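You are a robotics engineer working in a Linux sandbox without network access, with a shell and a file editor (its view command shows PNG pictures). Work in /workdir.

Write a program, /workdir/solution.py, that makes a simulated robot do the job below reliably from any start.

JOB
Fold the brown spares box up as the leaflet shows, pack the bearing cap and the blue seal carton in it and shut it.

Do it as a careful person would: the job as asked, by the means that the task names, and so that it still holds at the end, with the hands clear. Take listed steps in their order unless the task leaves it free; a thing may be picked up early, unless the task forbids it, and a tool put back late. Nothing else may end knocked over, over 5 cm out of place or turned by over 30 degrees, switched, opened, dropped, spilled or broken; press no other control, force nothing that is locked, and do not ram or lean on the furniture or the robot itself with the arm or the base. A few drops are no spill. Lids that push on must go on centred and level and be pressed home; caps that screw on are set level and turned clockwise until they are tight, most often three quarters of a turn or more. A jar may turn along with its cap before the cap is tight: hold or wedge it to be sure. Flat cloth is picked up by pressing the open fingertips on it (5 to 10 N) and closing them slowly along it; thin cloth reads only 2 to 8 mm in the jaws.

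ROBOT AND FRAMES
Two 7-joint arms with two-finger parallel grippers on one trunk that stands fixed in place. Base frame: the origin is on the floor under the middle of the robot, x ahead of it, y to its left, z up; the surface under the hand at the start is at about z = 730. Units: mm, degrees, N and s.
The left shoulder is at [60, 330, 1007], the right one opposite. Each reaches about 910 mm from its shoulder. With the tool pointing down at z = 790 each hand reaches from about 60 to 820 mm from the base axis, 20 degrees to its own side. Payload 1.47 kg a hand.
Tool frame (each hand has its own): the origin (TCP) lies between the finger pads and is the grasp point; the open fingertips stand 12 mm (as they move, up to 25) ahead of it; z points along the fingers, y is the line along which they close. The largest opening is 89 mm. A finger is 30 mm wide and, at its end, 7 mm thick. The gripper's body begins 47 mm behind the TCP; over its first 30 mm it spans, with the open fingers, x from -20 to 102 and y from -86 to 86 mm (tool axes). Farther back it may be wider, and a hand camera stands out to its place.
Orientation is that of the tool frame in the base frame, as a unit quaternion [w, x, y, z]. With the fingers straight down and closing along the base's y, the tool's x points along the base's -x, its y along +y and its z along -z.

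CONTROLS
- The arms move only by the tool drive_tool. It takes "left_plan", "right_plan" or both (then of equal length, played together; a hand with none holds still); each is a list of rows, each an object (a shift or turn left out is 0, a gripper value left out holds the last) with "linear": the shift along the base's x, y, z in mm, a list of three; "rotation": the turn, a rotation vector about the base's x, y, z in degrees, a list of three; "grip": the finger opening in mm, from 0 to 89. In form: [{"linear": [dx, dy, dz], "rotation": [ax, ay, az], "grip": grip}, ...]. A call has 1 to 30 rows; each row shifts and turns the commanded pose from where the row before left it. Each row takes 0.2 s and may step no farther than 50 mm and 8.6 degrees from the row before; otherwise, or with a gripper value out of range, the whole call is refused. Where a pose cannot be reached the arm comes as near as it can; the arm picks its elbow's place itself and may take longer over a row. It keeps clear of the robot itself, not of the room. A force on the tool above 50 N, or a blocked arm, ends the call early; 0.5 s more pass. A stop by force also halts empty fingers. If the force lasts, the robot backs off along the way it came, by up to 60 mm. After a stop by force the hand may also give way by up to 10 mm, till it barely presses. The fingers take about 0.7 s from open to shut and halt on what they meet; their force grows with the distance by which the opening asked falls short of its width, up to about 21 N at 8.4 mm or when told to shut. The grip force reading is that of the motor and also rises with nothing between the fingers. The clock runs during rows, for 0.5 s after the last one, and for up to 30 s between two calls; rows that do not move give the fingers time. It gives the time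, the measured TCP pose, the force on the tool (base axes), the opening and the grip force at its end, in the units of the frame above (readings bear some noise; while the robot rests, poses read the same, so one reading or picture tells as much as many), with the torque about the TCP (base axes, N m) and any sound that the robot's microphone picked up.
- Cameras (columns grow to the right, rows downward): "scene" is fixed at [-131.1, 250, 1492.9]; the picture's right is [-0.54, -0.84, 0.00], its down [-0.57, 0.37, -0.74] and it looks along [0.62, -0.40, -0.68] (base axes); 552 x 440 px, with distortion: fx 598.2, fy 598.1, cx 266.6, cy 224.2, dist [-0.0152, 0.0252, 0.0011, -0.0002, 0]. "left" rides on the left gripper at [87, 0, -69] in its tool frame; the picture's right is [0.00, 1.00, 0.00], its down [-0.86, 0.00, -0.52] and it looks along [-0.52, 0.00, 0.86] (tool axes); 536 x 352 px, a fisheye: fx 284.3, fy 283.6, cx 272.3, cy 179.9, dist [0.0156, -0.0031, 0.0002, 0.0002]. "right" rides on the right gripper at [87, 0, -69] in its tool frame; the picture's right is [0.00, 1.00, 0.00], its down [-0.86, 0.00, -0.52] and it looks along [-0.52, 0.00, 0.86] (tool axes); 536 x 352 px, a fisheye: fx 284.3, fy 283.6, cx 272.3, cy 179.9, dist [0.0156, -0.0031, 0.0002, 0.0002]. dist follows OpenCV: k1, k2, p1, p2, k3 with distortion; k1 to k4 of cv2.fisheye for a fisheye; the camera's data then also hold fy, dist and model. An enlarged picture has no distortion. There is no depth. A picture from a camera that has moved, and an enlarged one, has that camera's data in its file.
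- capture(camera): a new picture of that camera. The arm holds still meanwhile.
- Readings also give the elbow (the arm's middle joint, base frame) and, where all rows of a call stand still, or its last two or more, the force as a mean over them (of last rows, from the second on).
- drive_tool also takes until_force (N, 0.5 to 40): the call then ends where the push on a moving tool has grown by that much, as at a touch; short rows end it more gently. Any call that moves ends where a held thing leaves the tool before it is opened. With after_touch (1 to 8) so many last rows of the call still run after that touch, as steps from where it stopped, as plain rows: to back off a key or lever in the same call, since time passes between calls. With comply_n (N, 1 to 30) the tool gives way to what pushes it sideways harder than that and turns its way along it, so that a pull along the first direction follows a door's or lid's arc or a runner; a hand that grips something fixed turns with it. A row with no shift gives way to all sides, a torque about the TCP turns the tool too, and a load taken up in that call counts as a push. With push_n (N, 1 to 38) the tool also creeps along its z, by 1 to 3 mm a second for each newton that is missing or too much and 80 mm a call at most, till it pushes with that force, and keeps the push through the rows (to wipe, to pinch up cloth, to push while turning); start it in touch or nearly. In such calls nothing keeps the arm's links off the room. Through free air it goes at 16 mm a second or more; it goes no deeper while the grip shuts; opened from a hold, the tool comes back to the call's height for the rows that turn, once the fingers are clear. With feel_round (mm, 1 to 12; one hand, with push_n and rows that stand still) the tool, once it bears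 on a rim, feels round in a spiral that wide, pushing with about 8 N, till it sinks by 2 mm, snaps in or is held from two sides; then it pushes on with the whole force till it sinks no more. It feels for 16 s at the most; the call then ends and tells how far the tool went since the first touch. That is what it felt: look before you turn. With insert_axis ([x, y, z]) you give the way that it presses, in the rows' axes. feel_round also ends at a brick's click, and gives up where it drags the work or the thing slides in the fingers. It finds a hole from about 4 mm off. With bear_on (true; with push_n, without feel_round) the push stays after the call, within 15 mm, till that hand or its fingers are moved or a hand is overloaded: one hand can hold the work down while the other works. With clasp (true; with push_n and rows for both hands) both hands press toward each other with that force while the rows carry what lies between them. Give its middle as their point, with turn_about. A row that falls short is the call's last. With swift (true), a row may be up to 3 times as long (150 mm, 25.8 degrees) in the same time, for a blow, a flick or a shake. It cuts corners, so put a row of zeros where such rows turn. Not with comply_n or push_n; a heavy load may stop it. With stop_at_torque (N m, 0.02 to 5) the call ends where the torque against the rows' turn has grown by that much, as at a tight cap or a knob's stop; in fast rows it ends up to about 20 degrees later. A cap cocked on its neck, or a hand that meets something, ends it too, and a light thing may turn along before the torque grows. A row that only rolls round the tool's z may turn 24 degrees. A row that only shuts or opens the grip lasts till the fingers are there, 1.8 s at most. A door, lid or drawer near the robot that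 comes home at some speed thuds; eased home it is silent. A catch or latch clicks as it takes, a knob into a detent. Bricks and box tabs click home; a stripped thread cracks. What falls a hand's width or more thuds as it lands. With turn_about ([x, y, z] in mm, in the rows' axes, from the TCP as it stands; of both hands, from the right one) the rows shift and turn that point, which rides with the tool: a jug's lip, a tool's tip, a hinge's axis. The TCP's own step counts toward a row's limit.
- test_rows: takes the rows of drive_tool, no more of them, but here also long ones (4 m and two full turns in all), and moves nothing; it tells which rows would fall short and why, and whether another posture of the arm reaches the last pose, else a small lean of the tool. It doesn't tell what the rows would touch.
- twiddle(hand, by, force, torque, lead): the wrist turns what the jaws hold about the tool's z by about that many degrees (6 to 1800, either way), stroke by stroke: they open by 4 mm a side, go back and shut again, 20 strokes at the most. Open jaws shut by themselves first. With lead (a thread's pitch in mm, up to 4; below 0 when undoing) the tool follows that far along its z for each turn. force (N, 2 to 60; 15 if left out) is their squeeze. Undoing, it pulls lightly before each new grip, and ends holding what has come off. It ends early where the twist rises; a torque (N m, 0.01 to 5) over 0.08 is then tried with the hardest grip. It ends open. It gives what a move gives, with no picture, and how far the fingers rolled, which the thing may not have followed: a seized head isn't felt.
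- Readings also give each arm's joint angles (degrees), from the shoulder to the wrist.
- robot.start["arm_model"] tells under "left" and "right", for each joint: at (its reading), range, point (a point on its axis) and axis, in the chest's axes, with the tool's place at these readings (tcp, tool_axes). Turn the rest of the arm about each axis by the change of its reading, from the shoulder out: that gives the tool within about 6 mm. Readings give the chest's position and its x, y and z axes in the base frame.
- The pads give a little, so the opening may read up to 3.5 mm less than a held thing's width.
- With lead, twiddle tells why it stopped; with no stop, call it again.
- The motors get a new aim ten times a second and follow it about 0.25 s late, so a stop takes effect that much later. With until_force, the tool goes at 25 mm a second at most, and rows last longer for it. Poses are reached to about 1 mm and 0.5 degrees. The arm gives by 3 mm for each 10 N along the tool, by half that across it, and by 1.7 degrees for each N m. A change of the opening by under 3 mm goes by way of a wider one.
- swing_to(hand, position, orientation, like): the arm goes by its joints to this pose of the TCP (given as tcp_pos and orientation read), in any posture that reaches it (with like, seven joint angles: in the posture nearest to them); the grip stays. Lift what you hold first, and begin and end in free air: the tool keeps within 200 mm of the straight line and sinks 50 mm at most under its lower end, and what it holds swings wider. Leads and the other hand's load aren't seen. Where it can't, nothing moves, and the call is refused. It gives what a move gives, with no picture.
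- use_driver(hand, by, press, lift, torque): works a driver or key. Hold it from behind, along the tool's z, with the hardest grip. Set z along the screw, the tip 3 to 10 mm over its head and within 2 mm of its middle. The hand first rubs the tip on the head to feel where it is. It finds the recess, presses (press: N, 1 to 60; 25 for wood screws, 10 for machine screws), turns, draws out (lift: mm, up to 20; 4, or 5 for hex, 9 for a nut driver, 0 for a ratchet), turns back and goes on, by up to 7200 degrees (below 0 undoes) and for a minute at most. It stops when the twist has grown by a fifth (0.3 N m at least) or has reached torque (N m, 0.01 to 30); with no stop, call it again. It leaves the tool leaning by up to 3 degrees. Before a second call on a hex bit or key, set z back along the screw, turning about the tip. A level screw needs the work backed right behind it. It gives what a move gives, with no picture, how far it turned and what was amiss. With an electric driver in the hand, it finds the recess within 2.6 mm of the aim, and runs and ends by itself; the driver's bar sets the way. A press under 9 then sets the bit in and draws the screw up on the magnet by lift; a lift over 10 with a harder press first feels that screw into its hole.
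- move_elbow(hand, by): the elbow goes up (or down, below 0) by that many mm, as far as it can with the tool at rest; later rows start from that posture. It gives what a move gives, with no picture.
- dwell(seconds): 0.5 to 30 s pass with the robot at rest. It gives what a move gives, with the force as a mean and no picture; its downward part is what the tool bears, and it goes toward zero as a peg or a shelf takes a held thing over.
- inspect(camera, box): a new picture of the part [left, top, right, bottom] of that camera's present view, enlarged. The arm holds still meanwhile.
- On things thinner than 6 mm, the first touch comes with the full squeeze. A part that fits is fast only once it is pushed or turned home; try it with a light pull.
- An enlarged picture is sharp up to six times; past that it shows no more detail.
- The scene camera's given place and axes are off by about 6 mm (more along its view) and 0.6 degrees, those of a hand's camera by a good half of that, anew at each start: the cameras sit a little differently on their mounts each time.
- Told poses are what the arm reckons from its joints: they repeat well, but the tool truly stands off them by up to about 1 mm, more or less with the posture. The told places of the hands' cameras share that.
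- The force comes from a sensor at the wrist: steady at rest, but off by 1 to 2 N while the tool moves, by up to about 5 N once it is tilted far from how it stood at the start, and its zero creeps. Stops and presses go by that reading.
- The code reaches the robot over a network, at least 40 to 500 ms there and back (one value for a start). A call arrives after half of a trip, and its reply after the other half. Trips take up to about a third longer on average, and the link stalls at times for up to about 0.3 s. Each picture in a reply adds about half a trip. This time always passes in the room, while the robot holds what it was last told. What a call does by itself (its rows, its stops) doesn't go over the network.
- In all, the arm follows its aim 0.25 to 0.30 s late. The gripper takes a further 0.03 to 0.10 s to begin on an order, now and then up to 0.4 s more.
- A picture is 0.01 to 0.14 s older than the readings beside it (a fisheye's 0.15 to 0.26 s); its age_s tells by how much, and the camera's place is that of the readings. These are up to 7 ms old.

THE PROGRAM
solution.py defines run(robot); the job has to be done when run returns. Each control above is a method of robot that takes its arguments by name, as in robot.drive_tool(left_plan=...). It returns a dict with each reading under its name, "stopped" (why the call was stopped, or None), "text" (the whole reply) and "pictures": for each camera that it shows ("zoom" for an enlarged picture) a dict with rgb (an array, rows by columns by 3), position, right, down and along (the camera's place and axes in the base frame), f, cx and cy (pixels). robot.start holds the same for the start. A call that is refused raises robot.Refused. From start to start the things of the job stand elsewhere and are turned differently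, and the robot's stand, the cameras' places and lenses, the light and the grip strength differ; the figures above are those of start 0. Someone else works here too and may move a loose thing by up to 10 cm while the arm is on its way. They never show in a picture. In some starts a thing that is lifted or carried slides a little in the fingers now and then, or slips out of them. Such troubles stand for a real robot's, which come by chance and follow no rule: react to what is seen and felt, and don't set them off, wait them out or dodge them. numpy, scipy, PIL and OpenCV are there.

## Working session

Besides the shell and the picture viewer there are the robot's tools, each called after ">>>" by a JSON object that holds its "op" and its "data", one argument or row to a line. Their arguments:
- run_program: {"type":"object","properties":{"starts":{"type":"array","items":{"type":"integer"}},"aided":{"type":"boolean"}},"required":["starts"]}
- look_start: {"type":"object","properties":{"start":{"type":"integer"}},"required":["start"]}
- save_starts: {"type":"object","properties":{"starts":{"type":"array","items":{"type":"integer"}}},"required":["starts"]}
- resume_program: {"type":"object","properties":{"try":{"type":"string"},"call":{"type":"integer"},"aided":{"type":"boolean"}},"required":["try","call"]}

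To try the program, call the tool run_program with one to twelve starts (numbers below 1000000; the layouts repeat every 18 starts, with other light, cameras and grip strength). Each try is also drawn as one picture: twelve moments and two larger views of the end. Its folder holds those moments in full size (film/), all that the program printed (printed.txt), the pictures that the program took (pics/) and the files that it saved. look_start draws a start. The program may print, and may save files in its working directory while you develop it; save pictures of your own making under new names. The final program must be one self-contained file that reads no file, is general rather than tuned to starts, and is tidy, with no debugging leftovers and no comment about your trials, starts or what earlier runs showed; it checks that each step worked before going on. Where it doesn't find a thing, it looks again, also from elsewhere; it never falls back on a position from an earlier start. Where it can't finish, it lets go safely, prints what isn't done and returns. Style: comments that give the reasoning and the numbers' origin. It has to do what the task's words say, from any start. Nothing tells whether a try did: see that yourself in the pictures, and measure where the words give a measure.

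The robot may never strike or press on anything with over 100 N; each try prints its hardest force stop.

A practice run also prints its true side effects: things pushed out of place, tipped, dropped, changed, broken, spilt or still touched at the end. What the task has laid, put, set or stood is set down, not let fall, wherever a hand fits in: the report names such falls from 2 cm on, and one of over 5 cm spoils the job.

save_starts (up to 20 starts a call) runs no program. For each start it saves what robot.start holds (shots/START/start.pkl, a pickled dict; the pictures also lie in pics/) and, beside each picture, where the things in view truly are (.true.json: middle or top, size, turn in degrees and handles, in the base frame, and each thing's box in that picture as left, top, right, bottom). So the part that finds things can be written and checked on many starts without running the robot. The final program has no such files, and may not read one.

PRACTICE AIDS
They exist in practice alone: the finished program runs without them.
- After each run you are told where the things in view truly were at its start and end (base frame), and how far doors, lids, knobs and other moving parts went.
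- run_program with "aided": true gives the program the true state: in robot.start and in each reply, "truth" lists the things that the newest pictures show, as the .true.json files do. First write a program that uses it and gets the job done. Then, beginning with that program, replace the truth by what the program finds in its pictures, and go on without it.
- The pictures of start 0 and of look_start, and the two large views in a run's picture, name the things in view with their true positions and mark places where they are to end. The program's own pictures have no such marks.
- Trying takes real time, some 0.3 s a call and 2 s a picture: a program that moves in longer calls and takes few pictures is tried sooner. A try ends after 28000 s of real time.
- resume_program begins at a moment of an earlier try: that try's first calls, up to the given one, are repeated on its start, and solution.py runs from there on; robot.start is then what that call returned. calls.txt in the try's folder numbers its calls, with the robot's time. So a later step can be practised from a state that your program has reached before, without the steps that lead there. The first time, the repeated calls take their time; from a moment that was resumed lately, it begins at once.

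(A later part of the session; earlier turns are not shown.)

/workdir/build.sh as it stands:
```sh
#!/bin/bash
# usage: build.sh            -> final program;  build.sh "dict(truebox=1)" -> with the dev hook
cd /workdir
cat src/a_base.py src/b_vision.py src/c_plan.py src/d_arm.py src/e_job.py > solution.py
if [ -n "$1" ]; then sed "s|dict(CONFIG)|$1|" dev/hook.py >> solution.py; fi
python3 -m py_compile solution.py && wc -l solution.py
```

```bash
cd /workdir; sed -n 857,1180p solution.py
```

```text
# ---------------------------------------------------------------------------------------------
# The job
# ---------------------------------------------------------------------------------------------
def looking_down(frame, x, y, height, grip, lean=CAMERA_TILT):
    """Waypoint that puts a hand's camera above this place; at the full lean it looks straight down."""
    return frame.pose([x, y, height], tool(0, lean, 180), CAMERA_AT, grip)


# How far each panel is bent over (degrees) and for how long (s).  A crease comes to rest at about
# 0.6 of its bend less 10 degrees, and creeps a little further while it is held.  Sides and wings
# must rest upright; the flap at 80 degrees lies flat against the front wall.
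BENDS = {'side': (155, 7), 'flap': (145, 0.5), 'wing': (164, 2)}


class Job:
    def __init__(self, robot):
        readings = dict(robot.start)
        self.left, self.right = Hand(robot, 'left', readings), Hand(robot, 'right', readings)
        self.hands = {'left': self.left, 'right': self.right}
        self.box = self.planner = self.held = None
        self.items, self.folded, self.packed = {}, [], []
        self.wall_curled = False

    def other(self, name):
        return self.left if name == 'right' else self.right

    # ----- finding things ---------------------------------------------------------------------
    def survey(self):
        """Find the blank, calibrate both cameras on its creases and map the bench."""
        for hand in sorted(self.hands.values(), key=lambda hand: abs(hand.aim[0][1])):
            hand.swing(looking_down(WORLD, 560, 220 * hand.sign, 470, 89))
        lines = box_lines([])
        for _ in range(3):
            high = {name: [] for name in self.hands}
            # What the open fingers hide in the first picture shows in the second.
            for x, grip in ((560, 89), (440, 0)):
                for name, hand in self.hands.items():
                    hand.hover(looking_down(WORLD, x, 220 * hand.sign, 470, grip))
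                    high[name].append(hand.look())
            # The search covers all of the bench that both arms reach.
            matches = [search_box(seen, lines, Frame(520, -150, 0), 330, np.arange(-70, 71, 1.5))
                       for seen in high.values()]
            self.box = max(matches, key=lambda match: match[0])[1]
            views = {name: [] for name in self.hands}
            # Seen from two sides, an offset of the camera parts from an offset of the blank.
            for hand, other in ((self.left, self.right), (self.right, self.left)):
                self.stand_by(other)
                y = 30 if hand is self.left else -120
                for place, azimuth in (((-50, y), 0), ((0, y + 70 * hand.sign), 90 * hand.sign)):
                    hand.hover(self.box.pose([*place, 170], tool(azimuth), TIPS, 0))
                    views[hand.name].append(hand.look())
            fits = [fit_box(view, self.box, lines) for seen in views.values() for view in seen]
            if all(agree.min() >= 4 for _, agree in fits):
                break
            self.stand_by(self.right)
        else:
            raise Trouble('the blank was not found')
        self.box, mounts = calibrate({name: views[name] + high[name] for name in views}, self.box, lines)
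        for name, hand in self.hands.items():
            hand.mount = mounts[name]
            for view in high[name]:
                view.mount = mounts[name]
        high = high['left'] + high['right']
        for name in ITEMS:
            found = find_item(high, name)
            if found:
                self.items[name] = found
        self.planner = Planner(Bench(high, self.items.values()), self.items)

    def stand_by(self, hand, box=None):
        """Up and off to the hand's own end of the box."""
        hand.rise(130)
        y = 230 if hand is self.left else -340
        low, high = ((box or self.box).pose([0, y, z], tool(70 * hand.sign), TIPS, 0) for z in (230, 320))
        hand.hover(low)
        if not hand.in_posture():
            hand.hover(high)                        # a swing may stray far and sink by 50: above the leaflet's 265
            hand.swing(high)

    def locate(self, hand):
        """Correct the box's pose by a look from beside the holding hand."""
        y = 110 if hand is self.left else -340 if self.held == 'lid' else -150
        lines = box_lines(self.folded)
        hand.rise(110)
        if not hand.in_posture():
            self.stand_by(hand)
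        for z in (150, 260, 200):
            hand.hover(self.box.pose([0, y, z], tool(80 * hand.sign), TIPS, 0))
            view = hand.look()
            box, agree = fit_box(view, self.box, lines)
            if agree.min() < 3 or agree.sum() < 12:         # someone may have moved it
                _, box = search_box([view], lines, self.box, 140, self.box.yaw + np.arange(-40, 41, 2))
                box, agree = fit_box(view, box, lines)
            if agree.min() >= 3 and agree.sum() >= 12:
                self.box = box
                return view
        raise Trouble('the box was lost from sight')

    def look_down_for(self, name, place):
        # Near the shoulder the hand stays more upright and the camera looks back from farther out.
        x, y, _ = place.origin - SHOULDER['left']
        lean = np.interp(np.hypot(x, y), [300, 550], [5, CAMERA_TILT])
        outward = Frame(place.x, place.y, np.degrees(np.arctan2(y, x)))
        self.left.swing(looking_down(outward, 330 * np.tan(np.radians(24 - lean)), 0, 330, 89, lean))
        return find_item([self.left.look()], name)

    def find(self, name):
        """Look for an item with the left hand: where it last was, then round the box."""
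        places = [self.box.child(x, y) for x, y in ((60, 150), (0, 300), (200, 50), (0, -50), (-100, 170))]
        if name in self.items:
            places.insert(0, self.items[name])
        self.left.rise(130)
        for place in places:
            found = self.look_down_for(name, place)
            if found and np.linalg.norm(found.origin - place.origin) > 45:      # a finger may hide part of it
                found = self.look_down_for(name, found)
            if found:
                self.items[name] = found
                return found
        raise Trouble(f'the {name} was not found')

    # ----- getting ready for a step -----------------------------------------------------------
    def let_go(self):
        for hand in self.hands.values():
            if hand.bearing:
                hand.rise(110)
        self.held = None

    def hold(self, name):
        if self.held != name:
            self.let_go()
            hand, place, _, force = HOLDS[name]
            self.stand_by(self.other(hand))
            hand = self.hands[hand]
            hand.rise(110)
            if not hand.in_posture():
                self.stand_by(hand)
            above, near = (self.box.pose([*place, z], holding_tool(name), HEEL, 0) for z in (110, 10))
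            hand.hover(above)
            hand.move([above, near], step=25)
            hand.bear_down(force)
            self.held = name

    def slide_box(self, steps):
        """Pinch a standing wall and slide the box to where the next steps have reach and room."""
        handles = [0] if 'back' in self.folded else [s for s in (1, -1) if ('side', s) in self.folded]
        handle = max(handles, key=lambda s: self.planner.suits(self.box, ('handle', s)))
        goal = self.planner.better_place(self.box, self.folded, steps, handle)
        if goal is None or self.planner.suits(goal, steps[0]) < self.planner.suits(self.box, steps[0]) + 5:
            return
        name, (x, y, low), camera = HANDLES[handle]
        hand, other = self.hands[name], self.other(name)
        self.let_go()
        self.stand_by(other, max(self.box, goal, key=lambda frame: frame.y * other.sign))
        self.locate(hand)
        start, end = np.array(list(self.box)), np.array(list(goal))

        def pinch(t, z, grip):
            return Frame(*(start + t * (end - start))).pose([x, y, z], tool(camera), TIPS, grip)

        hand.move([pinch(0, 110, 44), pinch(0, low, 44)], step=30)
        if not 1 < hand.grip(0) < 12:
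            raise Trouble('the wall is not between the fingers')
        hand.move([pinch(t, low, 0) for t in np.linspace(0.1, 1, 10)], step=15)
        self.box = goal
        hand.grip(44)
        hand.rise(110)

    def make_ready(self, steps):
        """Bring the box within reach, hold it down and see where it then lies."""
        name = hold_for(steps[0])
        holder, place, _, _ = HOLDS[name]
        worker = self.other(holder)
        for _ in range(3):
            if self.folded and self.planner.suits(self.box, steps[0]) < 0:
                self.slide_box(steps)
            self.hold(name)
            self.locate(worker)
            if np.hypot(*(self.hands[holder].at(self.box, HEEL)[:2] - place)) < 16:
                return worker
            self.let_go()
        raise Trouble('the box does not stay where it is seen')

    # ----- folding ----------------------------------------------------------------------------
    def scoop(self, panel, radius, attempt, chain=False):
        """Get a flat panel's edge onto the outer finger's pad and raise it by 40 degrees.

        The finger is too thick to go under the card.  So one corner of the pad is pressed against
        the edge and lifts it by friction, while the hand rolls till the other corner is back on
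        the bench; a small twist then brings that corner under the edge.  Returns the hand's pose
        as a function of the panel's angle."""
        hand, frame, edge = self.hands[panel.hand], panel.frame(self.box), -panel.length
        first, second = panel.corner(-PAD_HALF), panel.corner(PAD_HALF)
        square, rolled = panel.rotation(5, 3.2, 4.5), panel.rotation(-13, 6.2, 4.5)
        level = second - [0, 0, (rolled @ (second - first))[2] / rolled[2, 2]]      # as high as `first`
        y0 = panel.along - PAD_HALF * panel.camera
        y1 = y0 + (rolled @ (level - first))[1]

        def at(x, z):
            return frame.pose([x, y0, z], square, first, SCOOP_OPENING)

        def load():
            return (hand.force() - free) @ frame.axes

        def swept(angle, opening=SCOOP_OPENING):
            # The squeeze fades as the panel comes to lie on the pad; past upright the tip takes over.
            bite = (np.interp(angle, [10, 25, 50], [squeeze, squeeze + 4, 18]) if chain
                    else np.interp(angle, [20, 35, 60], [squeeze, squeeze * 0.7, 2]))
            over, early = np.interp(angle, [85, 110], [0, 1]), np.interp(angle, [25, 60], [1, 0])
            r = radius - bite - 5 * over
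            p = [met + radius - r * cosd(angle) - 1.5 * over * sind(angle), y1,
                 bench + r * sind(angle) + sag * np.interp(angle, [20, 50], [1, 0]) + 1.5 * over * (1 - cosd(angle))]
            lean = np.interp(angle, [8, 20, 60, 90], [10, SCOOP_LEAN, SCOOP_LEAN, 0])
            spot = level + over * (second - level) + panel.corner(PAD_HALF, opening) - second
            return frame.pose(p, panel.rotation(-13 * early, lean, -4.5 * early), spot, opening)

        hand.swing(at(edge + 9, 110))
        # A failed try may leave the panel half raised, so every other try just reaches under its edge.
        x = edge - 10 if attempt % 2 else edge + 9
        if hand.move([at(x, 110), at(x, 9)], step=30, **({'until_force': 6} if attempt else {})):
            raise Trouble('the panel is in the way of the fingers')
        free = hand.force()
        if attempt % 2:
            met, squeeze, bench, sag = edge, 6, 0, 0
            hand.move([at(x, 4)] + [swept(a) for a in (np.degrees(7 / radius), 15, 20, 30, 40)], step=5, spin=4)
            return swept, load
        if not hand.touch([0, 0, -10], 2):
            raise Trouble('the panel is not under the finger')
        top = hand.at(frame, first)[2]
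        for _ in range(5):
            hand.move([at(edge - 6, top + 4), at(edge - 6, top + 1)])
            # Where the edge overhangs the bench there is nothing to touch.
            bench = hand.at(frame, first)[2] if hand.touch([0, 0, -4.5], 2) else top - 2.5
            if bench > top - 1.3:                   # still on the card
                edge -= 4
                continue
            # Half a millimetre higher the corner rides over the edge, so it slides pressed on the bench.
            hand.move([at(edge - 6, bench - 1), at(edge + 7, bench - 1)], step=3)
            aim = edge + 7 + (8 + load()[0]) / 1.2          # for 8 N, at the finger's 1.2 N/mm
            hand.move([at(aim, bench - 1)])
            met = hand.at(frame, first + [0, panel.corner(0, hand.opening())[1] - first[1], 0])[0] - 1
            squeeze = aim - met
            # The arm bends under that load and moves the corner up or down: aim off by as much.
            sag = bench - 1 + load()[2] / 3 - hand.at(frame, first)[2]
            roll = [(7.5, y0, rolled, first), (7.5, y0, panel.rotation(-13, 6.2, 0), first),
                    (7.5, y1, panel.rotation(-13, 6.2, -4.5), level), (12, y1, panel.rotation(-13, 10.2, -4.5), level)]
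            way = [frame.pose([met + squeeze + z * z / 2 / radius, y, bench + z + sag], rotation, spot)
                   for z, y, rotation, spot in roll]
            way += [swept(a) for a in [np.degrees(19 / radius)] + [15, 20] * chain + [30, 40]]
            hand.move(way, step=2.5, spin=4)
            if np.hypot(load()[0], load()[2]) > 2:  # the crease pushes back with 3 to 7 N
                return swept, load
            hand.move([at(edge - 6, 30)])
        raise Trouble('the panel did not come up')

    def fold_panel(self, step, attempt, furthest, seconds):
        """A crease keeps only about 0.6 of its bend, so the panel goes over well past upright."""
        panel = PANELS[step]
        hand, aim = self.hands[panel.hand], furthest + 4
        swept, load = self.scoop(panel, panel.length, attempt)
        hand.move([swept(a, np.interp(a, [50, 120], [SCOOP_OPENING, 25])) for a in np.linspace(48, aim, 17)])
        for _ in range(4):                          # the arm gives under the load: make that up
            hand.wait(1)
            x, _, z = hand.at(panel.frame(self.box), panel.corner(0, hand.opening()))
            short = furthest - np.degrees(np.arctan2(z - PIVOT_Z - CARD / 2, -x))
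            if short < 2:
                break
            if short > 25:
                raise Trouble('the arm could not follow the panel')
            aim += short
            hand.move([swept(aim, 25)])
        hand.wait(seconds)
        if np.hypot(load()[0], load()[2]) < 1.5:
            raise Trouble('the panel slid off the finger')
        # The jaws open on the way back, or the inner finger would pull the panel out again.
        hand.move([swept(a, np.interp(a, [70, 120], [42, 25])) for a in np.linspace(aim, 62, 10)[1:]])
        hand.rise(110)

    def fold_ears(self, hand, end):
        """Sweep both ears of one end inward with the shut fingers, 36 mm from their creases."""
        rotation = tool(EAR_CAMERA * end)
        axes = rotation[:2, :2]
        for side in (-1, 1):
            def at(angle, gap=0, z=14):
                along = np.array([-side * sind(angle), end * cosd(angle)])
                out = np.array([side * cosd(angle), end * sind(angle)])
                corner = axes @ (np.clip(2.5 * out @ axes, -1, 1) * [16, 13])      # half the shut fingers' section
                p = [103 * side, EAR_Y * end] + 36 * along + (CARD / 2 + gap) * out + corner
                return self.box.pose([*p, z], rotation, TIPS, 0)

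            for _ in range(3):
                hand.move([at(-40, 8, 100), at(-40, 8)], step=30)      # an ear splays out by up to 25 degrees
                hand.move([at(a) for a in np.linspace(-40, 160, 17)])
                pressed = hand.wait(2)
                hand.move([at(a) for a in np.linspace(160, 85, 6)] + [at(85, 0, 100)])
                if (pressed - hand.wait(1)) @ self.box.axes @ [-side, 0, 0] > 0.15:
                    break                           # so short a crease pushes back with only 0.6 N
            else:
                raise Trouble('the ear was not felt')

    def right_sides(self):
        """Folding the ears leans the sides out again; stand them up so the front wall clears the ears."""
        rotation = tool(EAR_CAMERA)
        half = np.abs(rotation[0, :2]) @ [PAD_HALF, 12]
        for side in (1, -1):
            def at(gap, z):
                return self.box.pose([side * (SIDE_X + half + gap), 60, z], rotation, TIPS, 0)

            self.left.move([at(28, 100), at(28, 38)], step=30)
            self.left.move([at(-1.5, 38), at(14, 38)], step=8)
            self.left.move([at(21, 100)])

    def pad(self, finger, y, z, lean, opening):
        """The tip of the outer (1) or the inner (-1) finger at this place, the jaws across the front wall."""
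        return self.box.pose([0, y, z], tool(0, lean, 90), [0, -finger * opening / 2, tip_z(opening)], opening)

    def curl_front_wall(self, attempt):
        """The outer pad raises the wall, bends both outer creases and lets them spring back.  The
        inner wall then stands about upright, 130 mm from the middle."""
        self.scoop(PANELS['front'], FRONT_EDGE - WALL_Y, attempt, chain=True)
        up = [self.pad(1, *arc(WALL_Y, PIVOT_Z, 91, a), lean, opening) for a, lean, opening in zip(
            np.linspace(50, 93, 7), np.maximum(np.linspace(20, -4, 7), 0), np.linspace(75, 34, 7))]
        over = [self.pad(1, *arc(92, RIM_Z, 40, a), 0, 30) for a in (114, 126, 138, 150, 162)]
        self.left.move(up, step=15)
```

```bash
cd /workdir; sed -n 1180,1484p solution.py; cat dev/hook.py
```

```text
        self.left.move(up, step=15)
        self.left.move(over, step=15)
        self.left.move((up + over)[-2:1:-1] + [self.pad(1, 152, 120, 20, 60)], step=25)

    def lay_inner_wall(self):
        """Shut fingers lay the inner wall over the ears.  Then they rub toward its free edge, which
        draws the wall upright and brings them to a known place on it.  True if they bear on it."""
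        hand, way = self.left, []
        for wall, bend, lean in ((50, 35, 18), (60, 44, 14), (68, 54, 10), (75, 66, 6), (80, 78, 3)):
            # The inner wall's outer face, 36 mm from the fold, at these angles of wall and fold.
            y, z = arc(*arc(*arc(WALL_Y, PIVOT_Z, ROLL_Y - WALL_Y, wall), 36, wall + bend), CARD / 2, wall + bend - 90)
            way.append(self.pad(-1, y + 6, z, lean, 0))
        hand.move([self.pad(1, 158, 120, 20, 0), self.pad(-1, 158, 74, 20, 0)], step=25)
        free = hand.force()
        hand.move(way, step=15)
        # Pressed down next to the fold, the wall's top bends before the inner wall's crease gives.
        hand.move([self.pad(-1, 70, 52, 0, 0)], step=4)
        load = (hand.wait(1) - free)[2]             # the creases push back with 6 N
        hand.move([self.pad(-1, 44, 46, 0, 0)], step=8)
        hand.move([self.pad(-1, 43, 62, 0, 0)], step=8)
        return load > 2.5

    def roll_front_wall(self, attempt):
        """Raise the front wall, roll its inner half over the ears and squeeze its tabs home."""
        hand, pad = self.left, self.pad
        if hand.clicks >= 2:                        # both tabs went home before a try was broken off
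            return
        self.right_sides()
        if not self.wall_curled:
            self.curl_front_wall(attempt)
        self.wall_curled = self.lay_inner_wall()
        if not self.wall_curled:
            raise Trouble('the inner wall is not under the fingers')
        # The inner finger stays on it while the outer one opens over the rim and backs the wall.
        hand.move([pad(-1, 43, 62, 0, opening) for opening in range(6, 67, 6)]
                  + [pad(-1, 43, 61, 24, opening) for opening in (66, 59, 52)], step=15)
        way = []
        for angle, lean in ((180, 22), (192, 18), (202, 16), (213, 12), (225, 8)):
            y, z = arc(80, 53, 38, angle)
            way.append(pad(-1, y, z, lean, (90.5 - y) / cosd(lean)))
        hand.move(way[:3], step=15)
        hand.move(way[3:] + [pad(-1, 58, 23, 4, 32), pad(1, 89, 20, 0, 30)], step=15)
        # The tabs scrape over the floor, so they are pushed low down, and by the arm too if they stick.
        hand.move([pad(1, 89, 7, 0, opening) for opening in (34, 26, 20, 14, 8)])
        for lift in (0, 1, 2, 3):
            hand.move([pad(1, 85 + 2.5 * lift, 7 + 1.5 * lift, 0, 0)])
            if hand.grip(0) < 10.5:                 # the rolled wall is three cards thick
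                break
        hand.move([pad(1, 95, 9, 0, 26), pad(1, 95, 70, 0, 26)])
        # A press on the wall's top clicks the tabs into their slots, which lie 57 mm to either side.
        for x, force in ((0, 15), (57, 20), (-57, 20), (0, 28)):
            hand.move([self.box.pose([x, 77, 70], tool(0), TIPS, 0), self.box.pose([x, 77, 62], tool(0), TIPS, 0)])
            stands = hand.touch([0, 0, -14], force) and abs(hand.at(self.box)[2] - RIM_Z) < 3
            hand.wait(1)
            hand.rise(70)
            if hand.clicks >= 2 or not stands:
                break
        hand.rise(110)
        if not (stands or hand.clicks >= 2):
            raise Trouble('the front wall is not locked')

    def lid_pusher(self, angle, radius):
        """Shut fingers behind the lid, on a circle about the back wall's lower crease."""
        lean = np.interp(angle, [10, 50, 90], [35, 30, 10])
        return self.box.pose([0, *arc(-WALL_Y, PIVOT_Z, radius, 180 - angle)], tool(0, lean, -90), TIPS, 0)

    def lid_closer(self, angle, radius):
        """Shut fingers on the lid, while it stands open by this angle on the upright back wall."""
        y, z = arc(-WALL_Y, 52.4, radius, angle)
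        return self.box.pose([0, y - 2.5 * sind(angle), z + 2.5 * cosd(angle)], tool(0, 10, -90), TIPS, 0)

    def raise_lid(self):
        """Lift the lid by its flap so that it stays off the bench, then bend both creases from behind."""
        hand = self.right

        def by_flap(angle, grip, up=14):
            y, z = arc(-WALL_Y, PIVOT_Z, -FLAP_Y - WALL_Y, 180 - angle)
            return self.box.pose([0, y + up * sind(angle), z + up * cosd(angle)], tool(0, 0.75 * angle, 90), TIPS, grip)

        hand.hover(by_flap(0, 80, 100))
        hand.move([by_flap(0, 80, 100), by_flap(0, 80)], step=30)
        # The jaws stand the leaning flap up slowly; a sudden pinch jerks the box under the holding hand.
        hand.move([by_flap(0, opening) for opening in (64, 48, 34, 24, 18, 14, 10, 6, 6)])
        if not 1 < hand.grip(0) < 8:
            raise Trouble('the flap is not between the fingers')
        hand.move([by_flap(a, 0) for a in [*np.linspace(4, 52, 10), *np.linspace(45, 22, 4)]])
        if hand.opening() < 1:
            raise Trouble('the flap slipped out of the fingers')
        hand.grip(70)
        hand.shift(self.box.axes @ [0, 10, 70])
        hand.move([self.box.pose([0, y, z], tool(0, lean, -90), TIPS, 0)
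                   for y, z, lean in ((-345, 170, 20), (-345, 8, 35), (-293, 8, 35))], step=30)
        hand.move([self.lid_pusher(a, 200) for a in np.linspace(5, 50, 9)]
                  + [self.lid_pusher(a, 190) for a in np.linspace(56, 86, 6)]
                  + [self.lid_closer(a, 135) for a in np.linspace(90, 55, 6)])
        hand.move([self.lid_closer(a, 135) for a in np.linspace(65, 105, 5)]
                  + [self.lid_pusher(a, 190) for a in np.linspace(72, 40, 6)])
        hand.move([self.box.pose([0, -310, 140], tool(0, 20, -90), TIPS, 0)])
        hand.rise(230)

    def fold(self, step, worker, attempt):
        kind, sign = split(step)
        if kind == 'ears':
            self.fold_ears(worker, sign)
        elif kind == 'front':
            self.roll_front_wall(attempt)
        elif kind == 'back':
            self.raise_lid()
        else:
            self.fold_panel(step, attempt, *BENDS[kind])

    # ----- packing ----------------------------------------------------------------------------
    def finger_room(self, name, azimuth):
        """mm to spare round the open fingers: to the box's walls, at whose height they are 10 mm
        wider, and to everything else."""
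        item = self.items[name]
        corners = item.corners(PAD_HALF, item.width / 2 + 19, azimuth)
        walls = np.abs((np.abs(self.box.local(corners)[:, :2]) - [SIDE_X, WALL_Y]).max(1)) - 10
        return walls.min(), self.planner.room(corners, but=name).min()

    def azimuths(self, name):
        """The turns of the tool at which the jaws close across the item's width."""
        return range(0, 360, 90 if self.items[name].length == self.items[name].width else 180)

    def best_grasp(self, name):
        """The tool's rotation at the item, and the item's place in the box: as upright as reach allows."""
        item, options = self.items[name], []
        for azimuth in self.azimuths(name):
            place = self.box.child(*PLACES[name], PLACE_AZIMUTH - azimuth)
            cramped = max(5 - min(self.finger_room(name, azimuth)), 0)
            for lean in range(-24, 25, 6):          # along the pads, which then still lie flat on the item
                for tilt in (-10, -5, 0, 5, 10):
                    rotation = tool(azimuth, lean, azimuth) @ turn([tilt, 0, 0])
                    poses = [frame.pose([0, 0, z], rotation, TIPS)[:2] for frame in (item, place) for z in (8, 80)]
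                    short = max(3 - min(reach_margin('left', *pose) for pose in poses), 0)
                    cost = abs(lean) + 3 * abs(tilt) + abs(wrist_roll('left', *poses[0])) / 30
                    options.append((cost + 5 * (short + cramped), rotation, place))
        return min(options, key=lambda option: option[0])[1:]

    def in_box(self, name):
        """Whether the item lies on the floor of the box, clear of where the wings and the flap go."""
        item = self.items[name]
        return (np.abs(self.box.local(item.corners(item.length / 2, item.width / 2))[:, :2]) < [88, 68]).all()

    def set_down(self):
        """Lower the carried item till it stands, and tell how high the tips then are.  A jerk of
        the arm can read as a touch, so a touch high up must come twice."""
        hand = self.left
        for _ in range(4):
            before = hand.at(WORLD)[2]
            hand.touch([0, 0, 3 - before], 3)
            height = hand.at(WORLD)[2]
            if height < 13 or before - height < 2:
                break
        return height

    def pack(self, name):
        hand = self.left
        for _ in range(4):                          # until it lies still under the hand
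            item = self.find(name)
            outside = (np.abs(self.box.local(item.origin)[:2]) > [SIDE_X, WALL_Y]).any()
            if outside and all(self.finger_room(name, azimuth)[0] < 2 for azimuth in self.azimuths(name)):
                self.slide_box(['back'])
                self.locate(hand)
                item = self.find(name)
            rotation, place = self.best_grasp(name)
            hand.swing(item.pose([0, 0, 140], rotation, TIPS, 89))
            hand.move([item.pose([0, 0, 85], rotation, TIPS)])
            # This slanting view is only good to 6 mm, but it tells if the item has been moved.
            seen = find_item([hand.look()], name, near=item)
            if seen and np.linalg.norm(seen.origin - item.origin) < 12:
                break
        width = item.width
        low = 6 + np.abs(rotation[2, :2]) @ [PAD_HALF, width / 2 + 14]     # keeps a leaning tip off the bench
        clear = low + RIM_Z + 12
        hand.move([item.pose([0, 0, clear], rotation, TIPS, width + 24)])
        if hand.move([item.pose([0, 0, low], rotation, TIPS)], step=5, until_force=6):
            raise Trouble(f'the fingers met something on their way down to the {name}')
        if abs(hand.grip(0) - width) > 7:
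            raise Trouble(f'the {name} is not between the fingers')
        hand.carrying = True
        hand.move([item.pose([0, 0, clear], rotation, TIPS)], step=20)
        hand.hover(place.pose([0, 0, clear], rotation, TIPS))
        hand.move([place.pose([0, 0, clear], rotation, TIPS)])
        # An item that has slid in the fingers hangs up to 18 mm lower; the rim is 54 mm up.
        if self.set_down() > low + 30:
            hand.rise(clear + 15)
            hand.hover(item.pose([0, 0, clear + 15], rotation, TIPS))
            raise Trouble(f'the {name} came down on the rim')
        if abs(hand.opening() - width) > 7:
            raise Trouble(f'the {name} slipped out of the fingers')
        hand.carrying = False
        hand.grip(width + 16)
        self.items[name] = Item(*place, item.size)

    def pack_next(self, attempt):
        """The cap goes first, unless the carton lies in the way of the fingers."""
        def room(name):
            return min(max(self.finger_room(name, a)[1] for a in self.azimuths(name)), 0) if name in self.items else 0

        self.locate(self.left)
        name = max((name for name in ITEMS if name not in self.packed), key=room)
        # Even what has slipped into the box is set down anew, unless the fingers cannot get at it.
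        if attempt < 4 or not (self.find(name) and self.in_box(name)):
            self.pack(name)
        self.find(name)
        if not self.in_box(name):
            raise Trouble(f'the {name} is not in the box')
        self.packed.append(name)
        del self.items[name]

    def pack_all(self):
        self.let_go()
        self.stand_by(self.right)
        for _ in ITEMS:
            self.persist(self.pack_next, 7)

    # ----- shutting ---------------------------------------------------------------------------
    def shut_lid(self):
        """The left fingers hold the box by its front wall while the lid comes over, then tuck the
        flap in.  The wings' slanted edges lead themselves in."""
        left, right = self.left, self.right
        self.locate(left)

        def tucker(y, z):
            return self.box.pose([0, y, z], tool(90, 20, 90), [-PAD_HALF, 0, 25], 0)

        def lower(*angles):
            # A wing that rubs on a side takes up to 8 N; more means that something stands on the rim.
            if right.move([self.lid_closer(a, np.interp(a, [42, 90], [110, 135])) for a in angles], until_force=14):
                raise Trouble('the lid has jammed')

        left.move([tucker(110, 110), tucker(110, 68), tucker(74, 66)], step=25)
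        left.bear_down(12)
        right.hover(self.box.pose([0, -310, 230], tool(0, 20, -90), TIPS, 0))
        right.move([self.box.pose([0, -310, 100], tool(0, 30, -90), TIPS, 0)]
                   + [self.lid_pusher(a, 190) for a in np.linspace(25, 86, 10)]
                   + [self.lid_closer(a, r) for a, r in ((80, 130), (70, 125), (60, 119))])
        lower(54, 48, 42)
        left.rise(68)
        left.move([tucker(110, 68)])
        lower(35, 30, 25, 19)                       # the flap's edge now hangs 6 mm above the rim
        left.move([tucker(70, 68)], step=8)
        lower(16, 12)
        left.move([tucker(100, 68)], step=8)
        self.stand_by(left)
        lower(9, 6, 3)
        right.move([self.lid_closer(-4, 110)], step=2, until_force=4)
        right.wait(3)
        right.move([self.lid_closer(a, 110) for a in (2, 5, 10, 20)])
        self.stand_by(right)
        left.hover(self.box.pose([0, 110, 150], tool(80), TIPS, 0))
        if not lid_is_shut(left.look(), self.box):
            raise Trouble('the lid is not flush with the rim')
        self.stand_by(left)

    # ----- all of it --------------------------------------------------------------------------
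    def get_clear(self):
        """Open whatever pinches, set nothing down from a height, and lift both hands."""
        for hand in self.hands.values():
            if not hand.bearing:
                hand.aim = hand.pose()
                if 1 < hand.opening() < 60:
                    if hand.carrying:
                        self.set_down()
                    hand.carrying = False
                    hand.grip(hand.opening() + 16)
            hand.carrying = False
        for hand in sorted(self.hands.values(), key=lambda hand: hand.bearing):
            hand.rise(130)
        self.held = None

    def persist(self, action, tries):
        """Do action(attempt); when it fails, get clear and start it anew."""
        for attempt in range(tries - 1):
            try:
                return action(attempt)
            except Trouble as trouble:
                print('Trying again:', trouble)
                self.get_clear()
        return action(tries - 1)

    def do_all(self):
        self.survey()
        first = max((1, -1), key=lambda s: self.planner.suits(self.box, ('side', s)))
        steps = [('side', first), ('side', -first), ('ears', -1), ('ears', 1), 'front',
                 'flap', ('wing', 1), ('wing', -1), 'back']
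        while steps := [step for step in steps if step not in self.folded]:
            self.persist(lambda attempt: self.fold(steps[0], self.make_ready(steps), attempt), 6)
            self.folded.append(steps[0])
        self.pack_all()
        self.persist(lambda _: self.shut_lid(), 3)


def run(robot):
    job = Job(robot)
    try:
        job.do_all()
        print('The box is folded, packed and shut.')
    except (Trouble, robot.Refused) as trouble:
        print(f'Not finished: {trouble}.  Folded: {job.folded}; packed: {job.packed}; the lid is not shut.')
        try:
            job.get_clear()
        except (Trouble, robot.Refused) as trouble:
            print(f'The hands are not clear: {trouble}.')


# ======================= DEV HOOK (never in the final program) =======================
import os, pickle, builtins, traceback, time as _time
np.set_printoptions(precision=1, suppress=True, linewidth=250)
CFG = dict(CONFIG)
_log = open('log.txt', 'a'); _jl = open('joints.txt', 'a')
def log(*a): builtins.print(' '.join(' '.join(str(x) for x in a).split()), file=_log, flush=True)
def print(*a):
    builtins.print(*a); log('PRINT', *a)
    if CFG.get('once') and str(a[0]).startswith('Trying'): raise Stop()
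TRUTH = {}; NCALL = [CFG.get('call', 0)]; JOB = []
SHORT={'left side':'Ls','right side':'Rs','left front ear':'LF','right front ear':'RF','left back ear':'LB','right back ear':'RB','front wall':'fw','wall top':'wt','inner wall':'iw','back wall':'bw','lid':'lid','left lid wing':'Lw','right lid wing':'Rw','lid flap':'fl'}
def take(r):
    for t in r.get('truth') or []: TRUTH[t['name'].replace('brown spares box ', '')] = dict(t, n=NCALL[0])
def trueframe():
    if 'brown spares box' not in TRUTH: return None
    n = TRUTH['brown spares box']['n']; t = {k: v for k, v in TRUTH.items() if v['n'] == n}
    ref = {'right side': (-101.5, 0), 'left side': (101.5, 0), 'front wall': (0, 86.6), 'back wall': (0, -86.6)}
    if abs(t.get('back wall', {'now': 9})['now']) < 2:
        ref['lid'] = (0, -137.5)
        if abs(t.get('lid', {'now': 9})['now']) < 2: ref.update({'lid flap': (0, -300.6), 'left lid wing': (97, -219.2), 'right lid wing': (-97, -219.2)})
    A = np.array([(0, 0)] + [ref[k] for k in ref if k in t], float); Q = np.array([t['brown spares box']['centre'][:2]] + [t[k]['pivot'][:2] for k in ref if k in t], float)
    a = A - A.mean(0); q = Q - Q.mean(0)
    ang = np.degrees(np.arctan2((a[:, 0] * q[:, 1] - a[:, 1] * q[:, 0]).sum(), (a * q).sum())) if len(A) > 3 else wrap(t['brown spares box']['yaw'] + 180)
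    return Frame(*(Q.mean(0) - about_z(ang)[:2, :2] @ A.mean(0)), ang)
def err(f, t=None):
    t = t or trueframe()
    return None if t is None or f is None else np.r_[t.local(f.origin)[:2], wrap(f.yaw - t.yaw)]
LAST = {}
def angles(all=False):
    out = [(v, round(TRUTH[k]['now'])) for k, v in SHORT.items() if k in TRUTH]
    s = ' '.join(f"{v}={n}" for v, n in out if (abs(n) > 1.5 if all else abs(n - LAST.get(v, 0)) >= 1))
    LAST.update(out); return s
_call = Hand.call
def call(self, control, **a):
    try: r = _call(self, control, **a)
    except self.robot.Refused as e: log('REFUSED', control, str(e)[:200]); raise
    NCALL[0] += 1; take(r); job = JOB[0]; box = job.box or WORLD
    builtins.print(NCALL[0], control, self.name[0], np.round(r[self.name + '_joint angles']).astype(int) if self.name + '_joint angles' in r else '', file=_jl, flush=True)
    odd = {k: r[k] for k in r if 'reach' in k or 'short' in k or 'sound' in k or 'hear' in k or 'micro' in k}
    if control != 'capture' and (control != 'dwell' or a['seconds'] > .6):
        f = [x.name for x in traceback.extract_stack()[:-1] if x.name not in ('move', 'shift', 'call', 'wrapped')]
        o = job.left if self is job.right else job.right
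        why = r['stopped'] and ('T' if 'as was asked' in r['stopped'] else 'STOP ' + r['stopped'][:90])
        log(f"{NCALL[0]} {r['clock']:.0f}s", '.'.join(f[-2:]), self.name[0], self.at(box, [0, 0, tip_z(self.opening())]), 'F', self.force() @ box.axes, f'g{self.opening()}',
            'o', np.round(o.force() @ box.axes).astype(int), '|', angles(), '|', err(job.box), why or '', odd or '',
            np.round(r[self.name + '_joint angles']).astype(int) if any('reach' in k or 'short' in k for k in odd) else '')
    return r
Hand.call = call
_look = Hand.look; LOOKS = []
def look(self):
    v = _look(self); job = JOB[0]; t = trueframe()
    LOOKS.append(dict(call=NCALL[0], hand=self.name, picture=v.picture, mount=self.mount, true=t and list(t), guess=job.box and list(job.box), folded=list(job.folded), held=job.held,
                      truth={k: dict(x) for k, x in TRUTH.items()}, by=[x.name for x in traceback.extract_stack()[-4:-1]]))
    pickle.dump(LOOKS[-1], open(f'look_{NCALL[0]:04d}.pkl', 'wb'))
    return v
Hand.look = look
if CFG.get('truebox'):
    _fit = fit_box
    def fit_box(view, guess, lines, reach=14):
        if JOB[0].planner is None: return _fit(view, guess, lines, reach)
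        if lines:
            f, n = _fit(view, guess, lines, reach); log('  fit', err(f), n)
        return trueframe(), np.array([20, 20])
_locate = Job.locate
def locate(self, hand, *a):
    v = _locate(self, hand, *a); log('  located', np.array(list(self.box)), 'err', err(self.box)); return v
Job.locate = locate
_fi = find_item
def find_item(views, name, near=None):
    f = _fi(views, name, near); t = TRUTH.get('blue seal carton' if name == 'seal carton' else name)
    t = t and Item(*t['centre'][:2], t['yaw'], ITEMS[name][0]); e = t and err(f, t)
    if e is not None: P = 180 if name == 'bearing cap' else 90; e[2] = (e[2] + P / 2) % P - P / 2
    log('  item', name, f and np.array(list(f)), f and f.size, 'err', e)
    return t if CFG.get('trueitems') and t else f
find_item.__name__ = 'find_item'
class Stop(Exception): pass
def save(job, tag):
    b = job.planner.bench
    pickle.dump(dict(box=list(job.box), items={k: list(v) for k, v in job.items.items()}, folded=job.folded, packed=job.packed, held=job.held, edge=b.edge, distance=b.distance, truth=TRUTH,
                     hands={k: (h.mount, h.aim, h.bearing) for k, h in job.hands.items()}, readings={k: v for k, v in job.left.readings.items() if k != 'pictures'}), open(f'state_{NCALL[0]}.pkl', 'wb'))
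    log('=====', tag, 'call', NCALL[0], np.array(list(job.box)), angles(True))
for _n in ('make_ready', 'pack_all', 'shut_lid'):
    def wrapped(self, *a, _f=getattr(Job, _n), _n=_n):
        save(self, (_n, a and a[0][0], a and round(self.planner.suits(self.box, a[0][0]))))
        if CFG.get('stop') in (_n, a and a[0][0]): raise Stop()
        return _f(self, *a)
    setattr(Job, _n, wrapped)
_pack = Job.pack_all
def pack_all(self):
    if not CFG.get('nopack'): return _pack(self)
    self.let_go(); self.stand_by(self.right)
Job.pack_all = pack_all
_survey = Job.survey
def survey(self):
    if 'call' not in CFG:
        _survey(self); log('mounts', self.left.mount, self.right.mount, 'err', err(self.box), 'edge', self.planner.bench.edge * [1, 1000]); return
    s = pickle.load(open(f"/workdir/runs/{CFG['try']}/state_{CFG['call']}.pkl", 'rb'))
    self.box = Frame(*s['box']); self.items = {k: Item(*v, ITEMS[k][0]) for k, v in s['items'].items()}; self.folded, self.packed, self.held = s['folded'], s['packed'], s['held']
    b = Bench.__new__(Bench); b.edge, b.distance = s['edge'], s['distance']; self.planner = Planner(b, self.items); TRUTH.update(s['truth'])
    for k, h in self.hands.items(): h.mount, h.aim, h.bearing = s['hands'][k]
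Job.survey = survey
_init = Job.__init__
def init(self, robot):
    if 'resume' in CFG and robot.start['clock'] > 0:
        st = lambda t: pickle.load(open(f"/workdir/runs/{t[0]}/state_{t[1]}.pkl", 'rb'))
        t = min(CFG['resume'], key=lambda t: abs(st(t)['readings']['clock'] - robot.start['clock']))
        CFG['try'], CFG['call'] = t[:2]; NCALL[0] = t[1]
        if len(t) > 2: CFG.update(t[2])
    BENDS.update(CFG.get('bends', {}))
    if 'call' in CFG and 'left_tcp_pos' not in robot.start:
        robot.start.update(pickle.load(open(f"/workdir/runs/{CFG['try']}/state_{CFG['call']}.pkl", 'rb'))['readings'])
    if 'arm_model' not in robot.start: robot.start['arm_model'] = pickle.load(open('/workdir/shots/0/start.pkl', 'rb'))['arm_model']
    _init(self, robot); JOB.append(self); take(robot.start)
Job.__init__ = init
_run = run
def run(robot):
    try: _run(robot)
    except Stop: pass
    except Exception: log(traceback.format_exc()); raise
    log('END', angles(True))
```

```bash
cd /workdir; cat dev/lg.sh dev/moved.py; ./build.sh "dict()"
```

```text
#!/bin/bash
# lg.sh run from to : compact log between two patterns
sed -n "/$2/,/$3/p" /workdir/runs/$1*/log.txt | grep -v "right_sides\|stand_by\|^fit\|^located" | sed 's/fold\.//; s/do_all\.//; s/roll_front_wall/rfw/; s/curl_front_wall/curl/; s/lay_inner_wall/lay/; s/STOP stopped in/STOP/; s/ \+/ /g; s/\[ /[/g; s/\(left\|right\) hand out of reach, approached as far as the arm can/OOR/' | cut -c1-${4:-150}
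import pickle,glob,sys
import numpy as np
for r in sorted(sum([glob.glob(f'/workdir/runs/{a}*') for a in sys.argv[1:]],[])):
    last={}; out=[]
    for f in sorted(glob.glob(r+'/look_*.pkl')):
        L=pickle.load(open(f,'rb'))
        for k,t in L['truth'].items():
            if not any(w in k for w in ('leaflet','caddy','stock','vice','mat')): continue
            v=(t['centre'],t['yaw'],t['n'])
            if k in last and last[k][:2]!=v[:2]: out.append((k,last[k],v))
            last[k]=v
    print(r.split('/')[-1],out)
1606 solution.py
```

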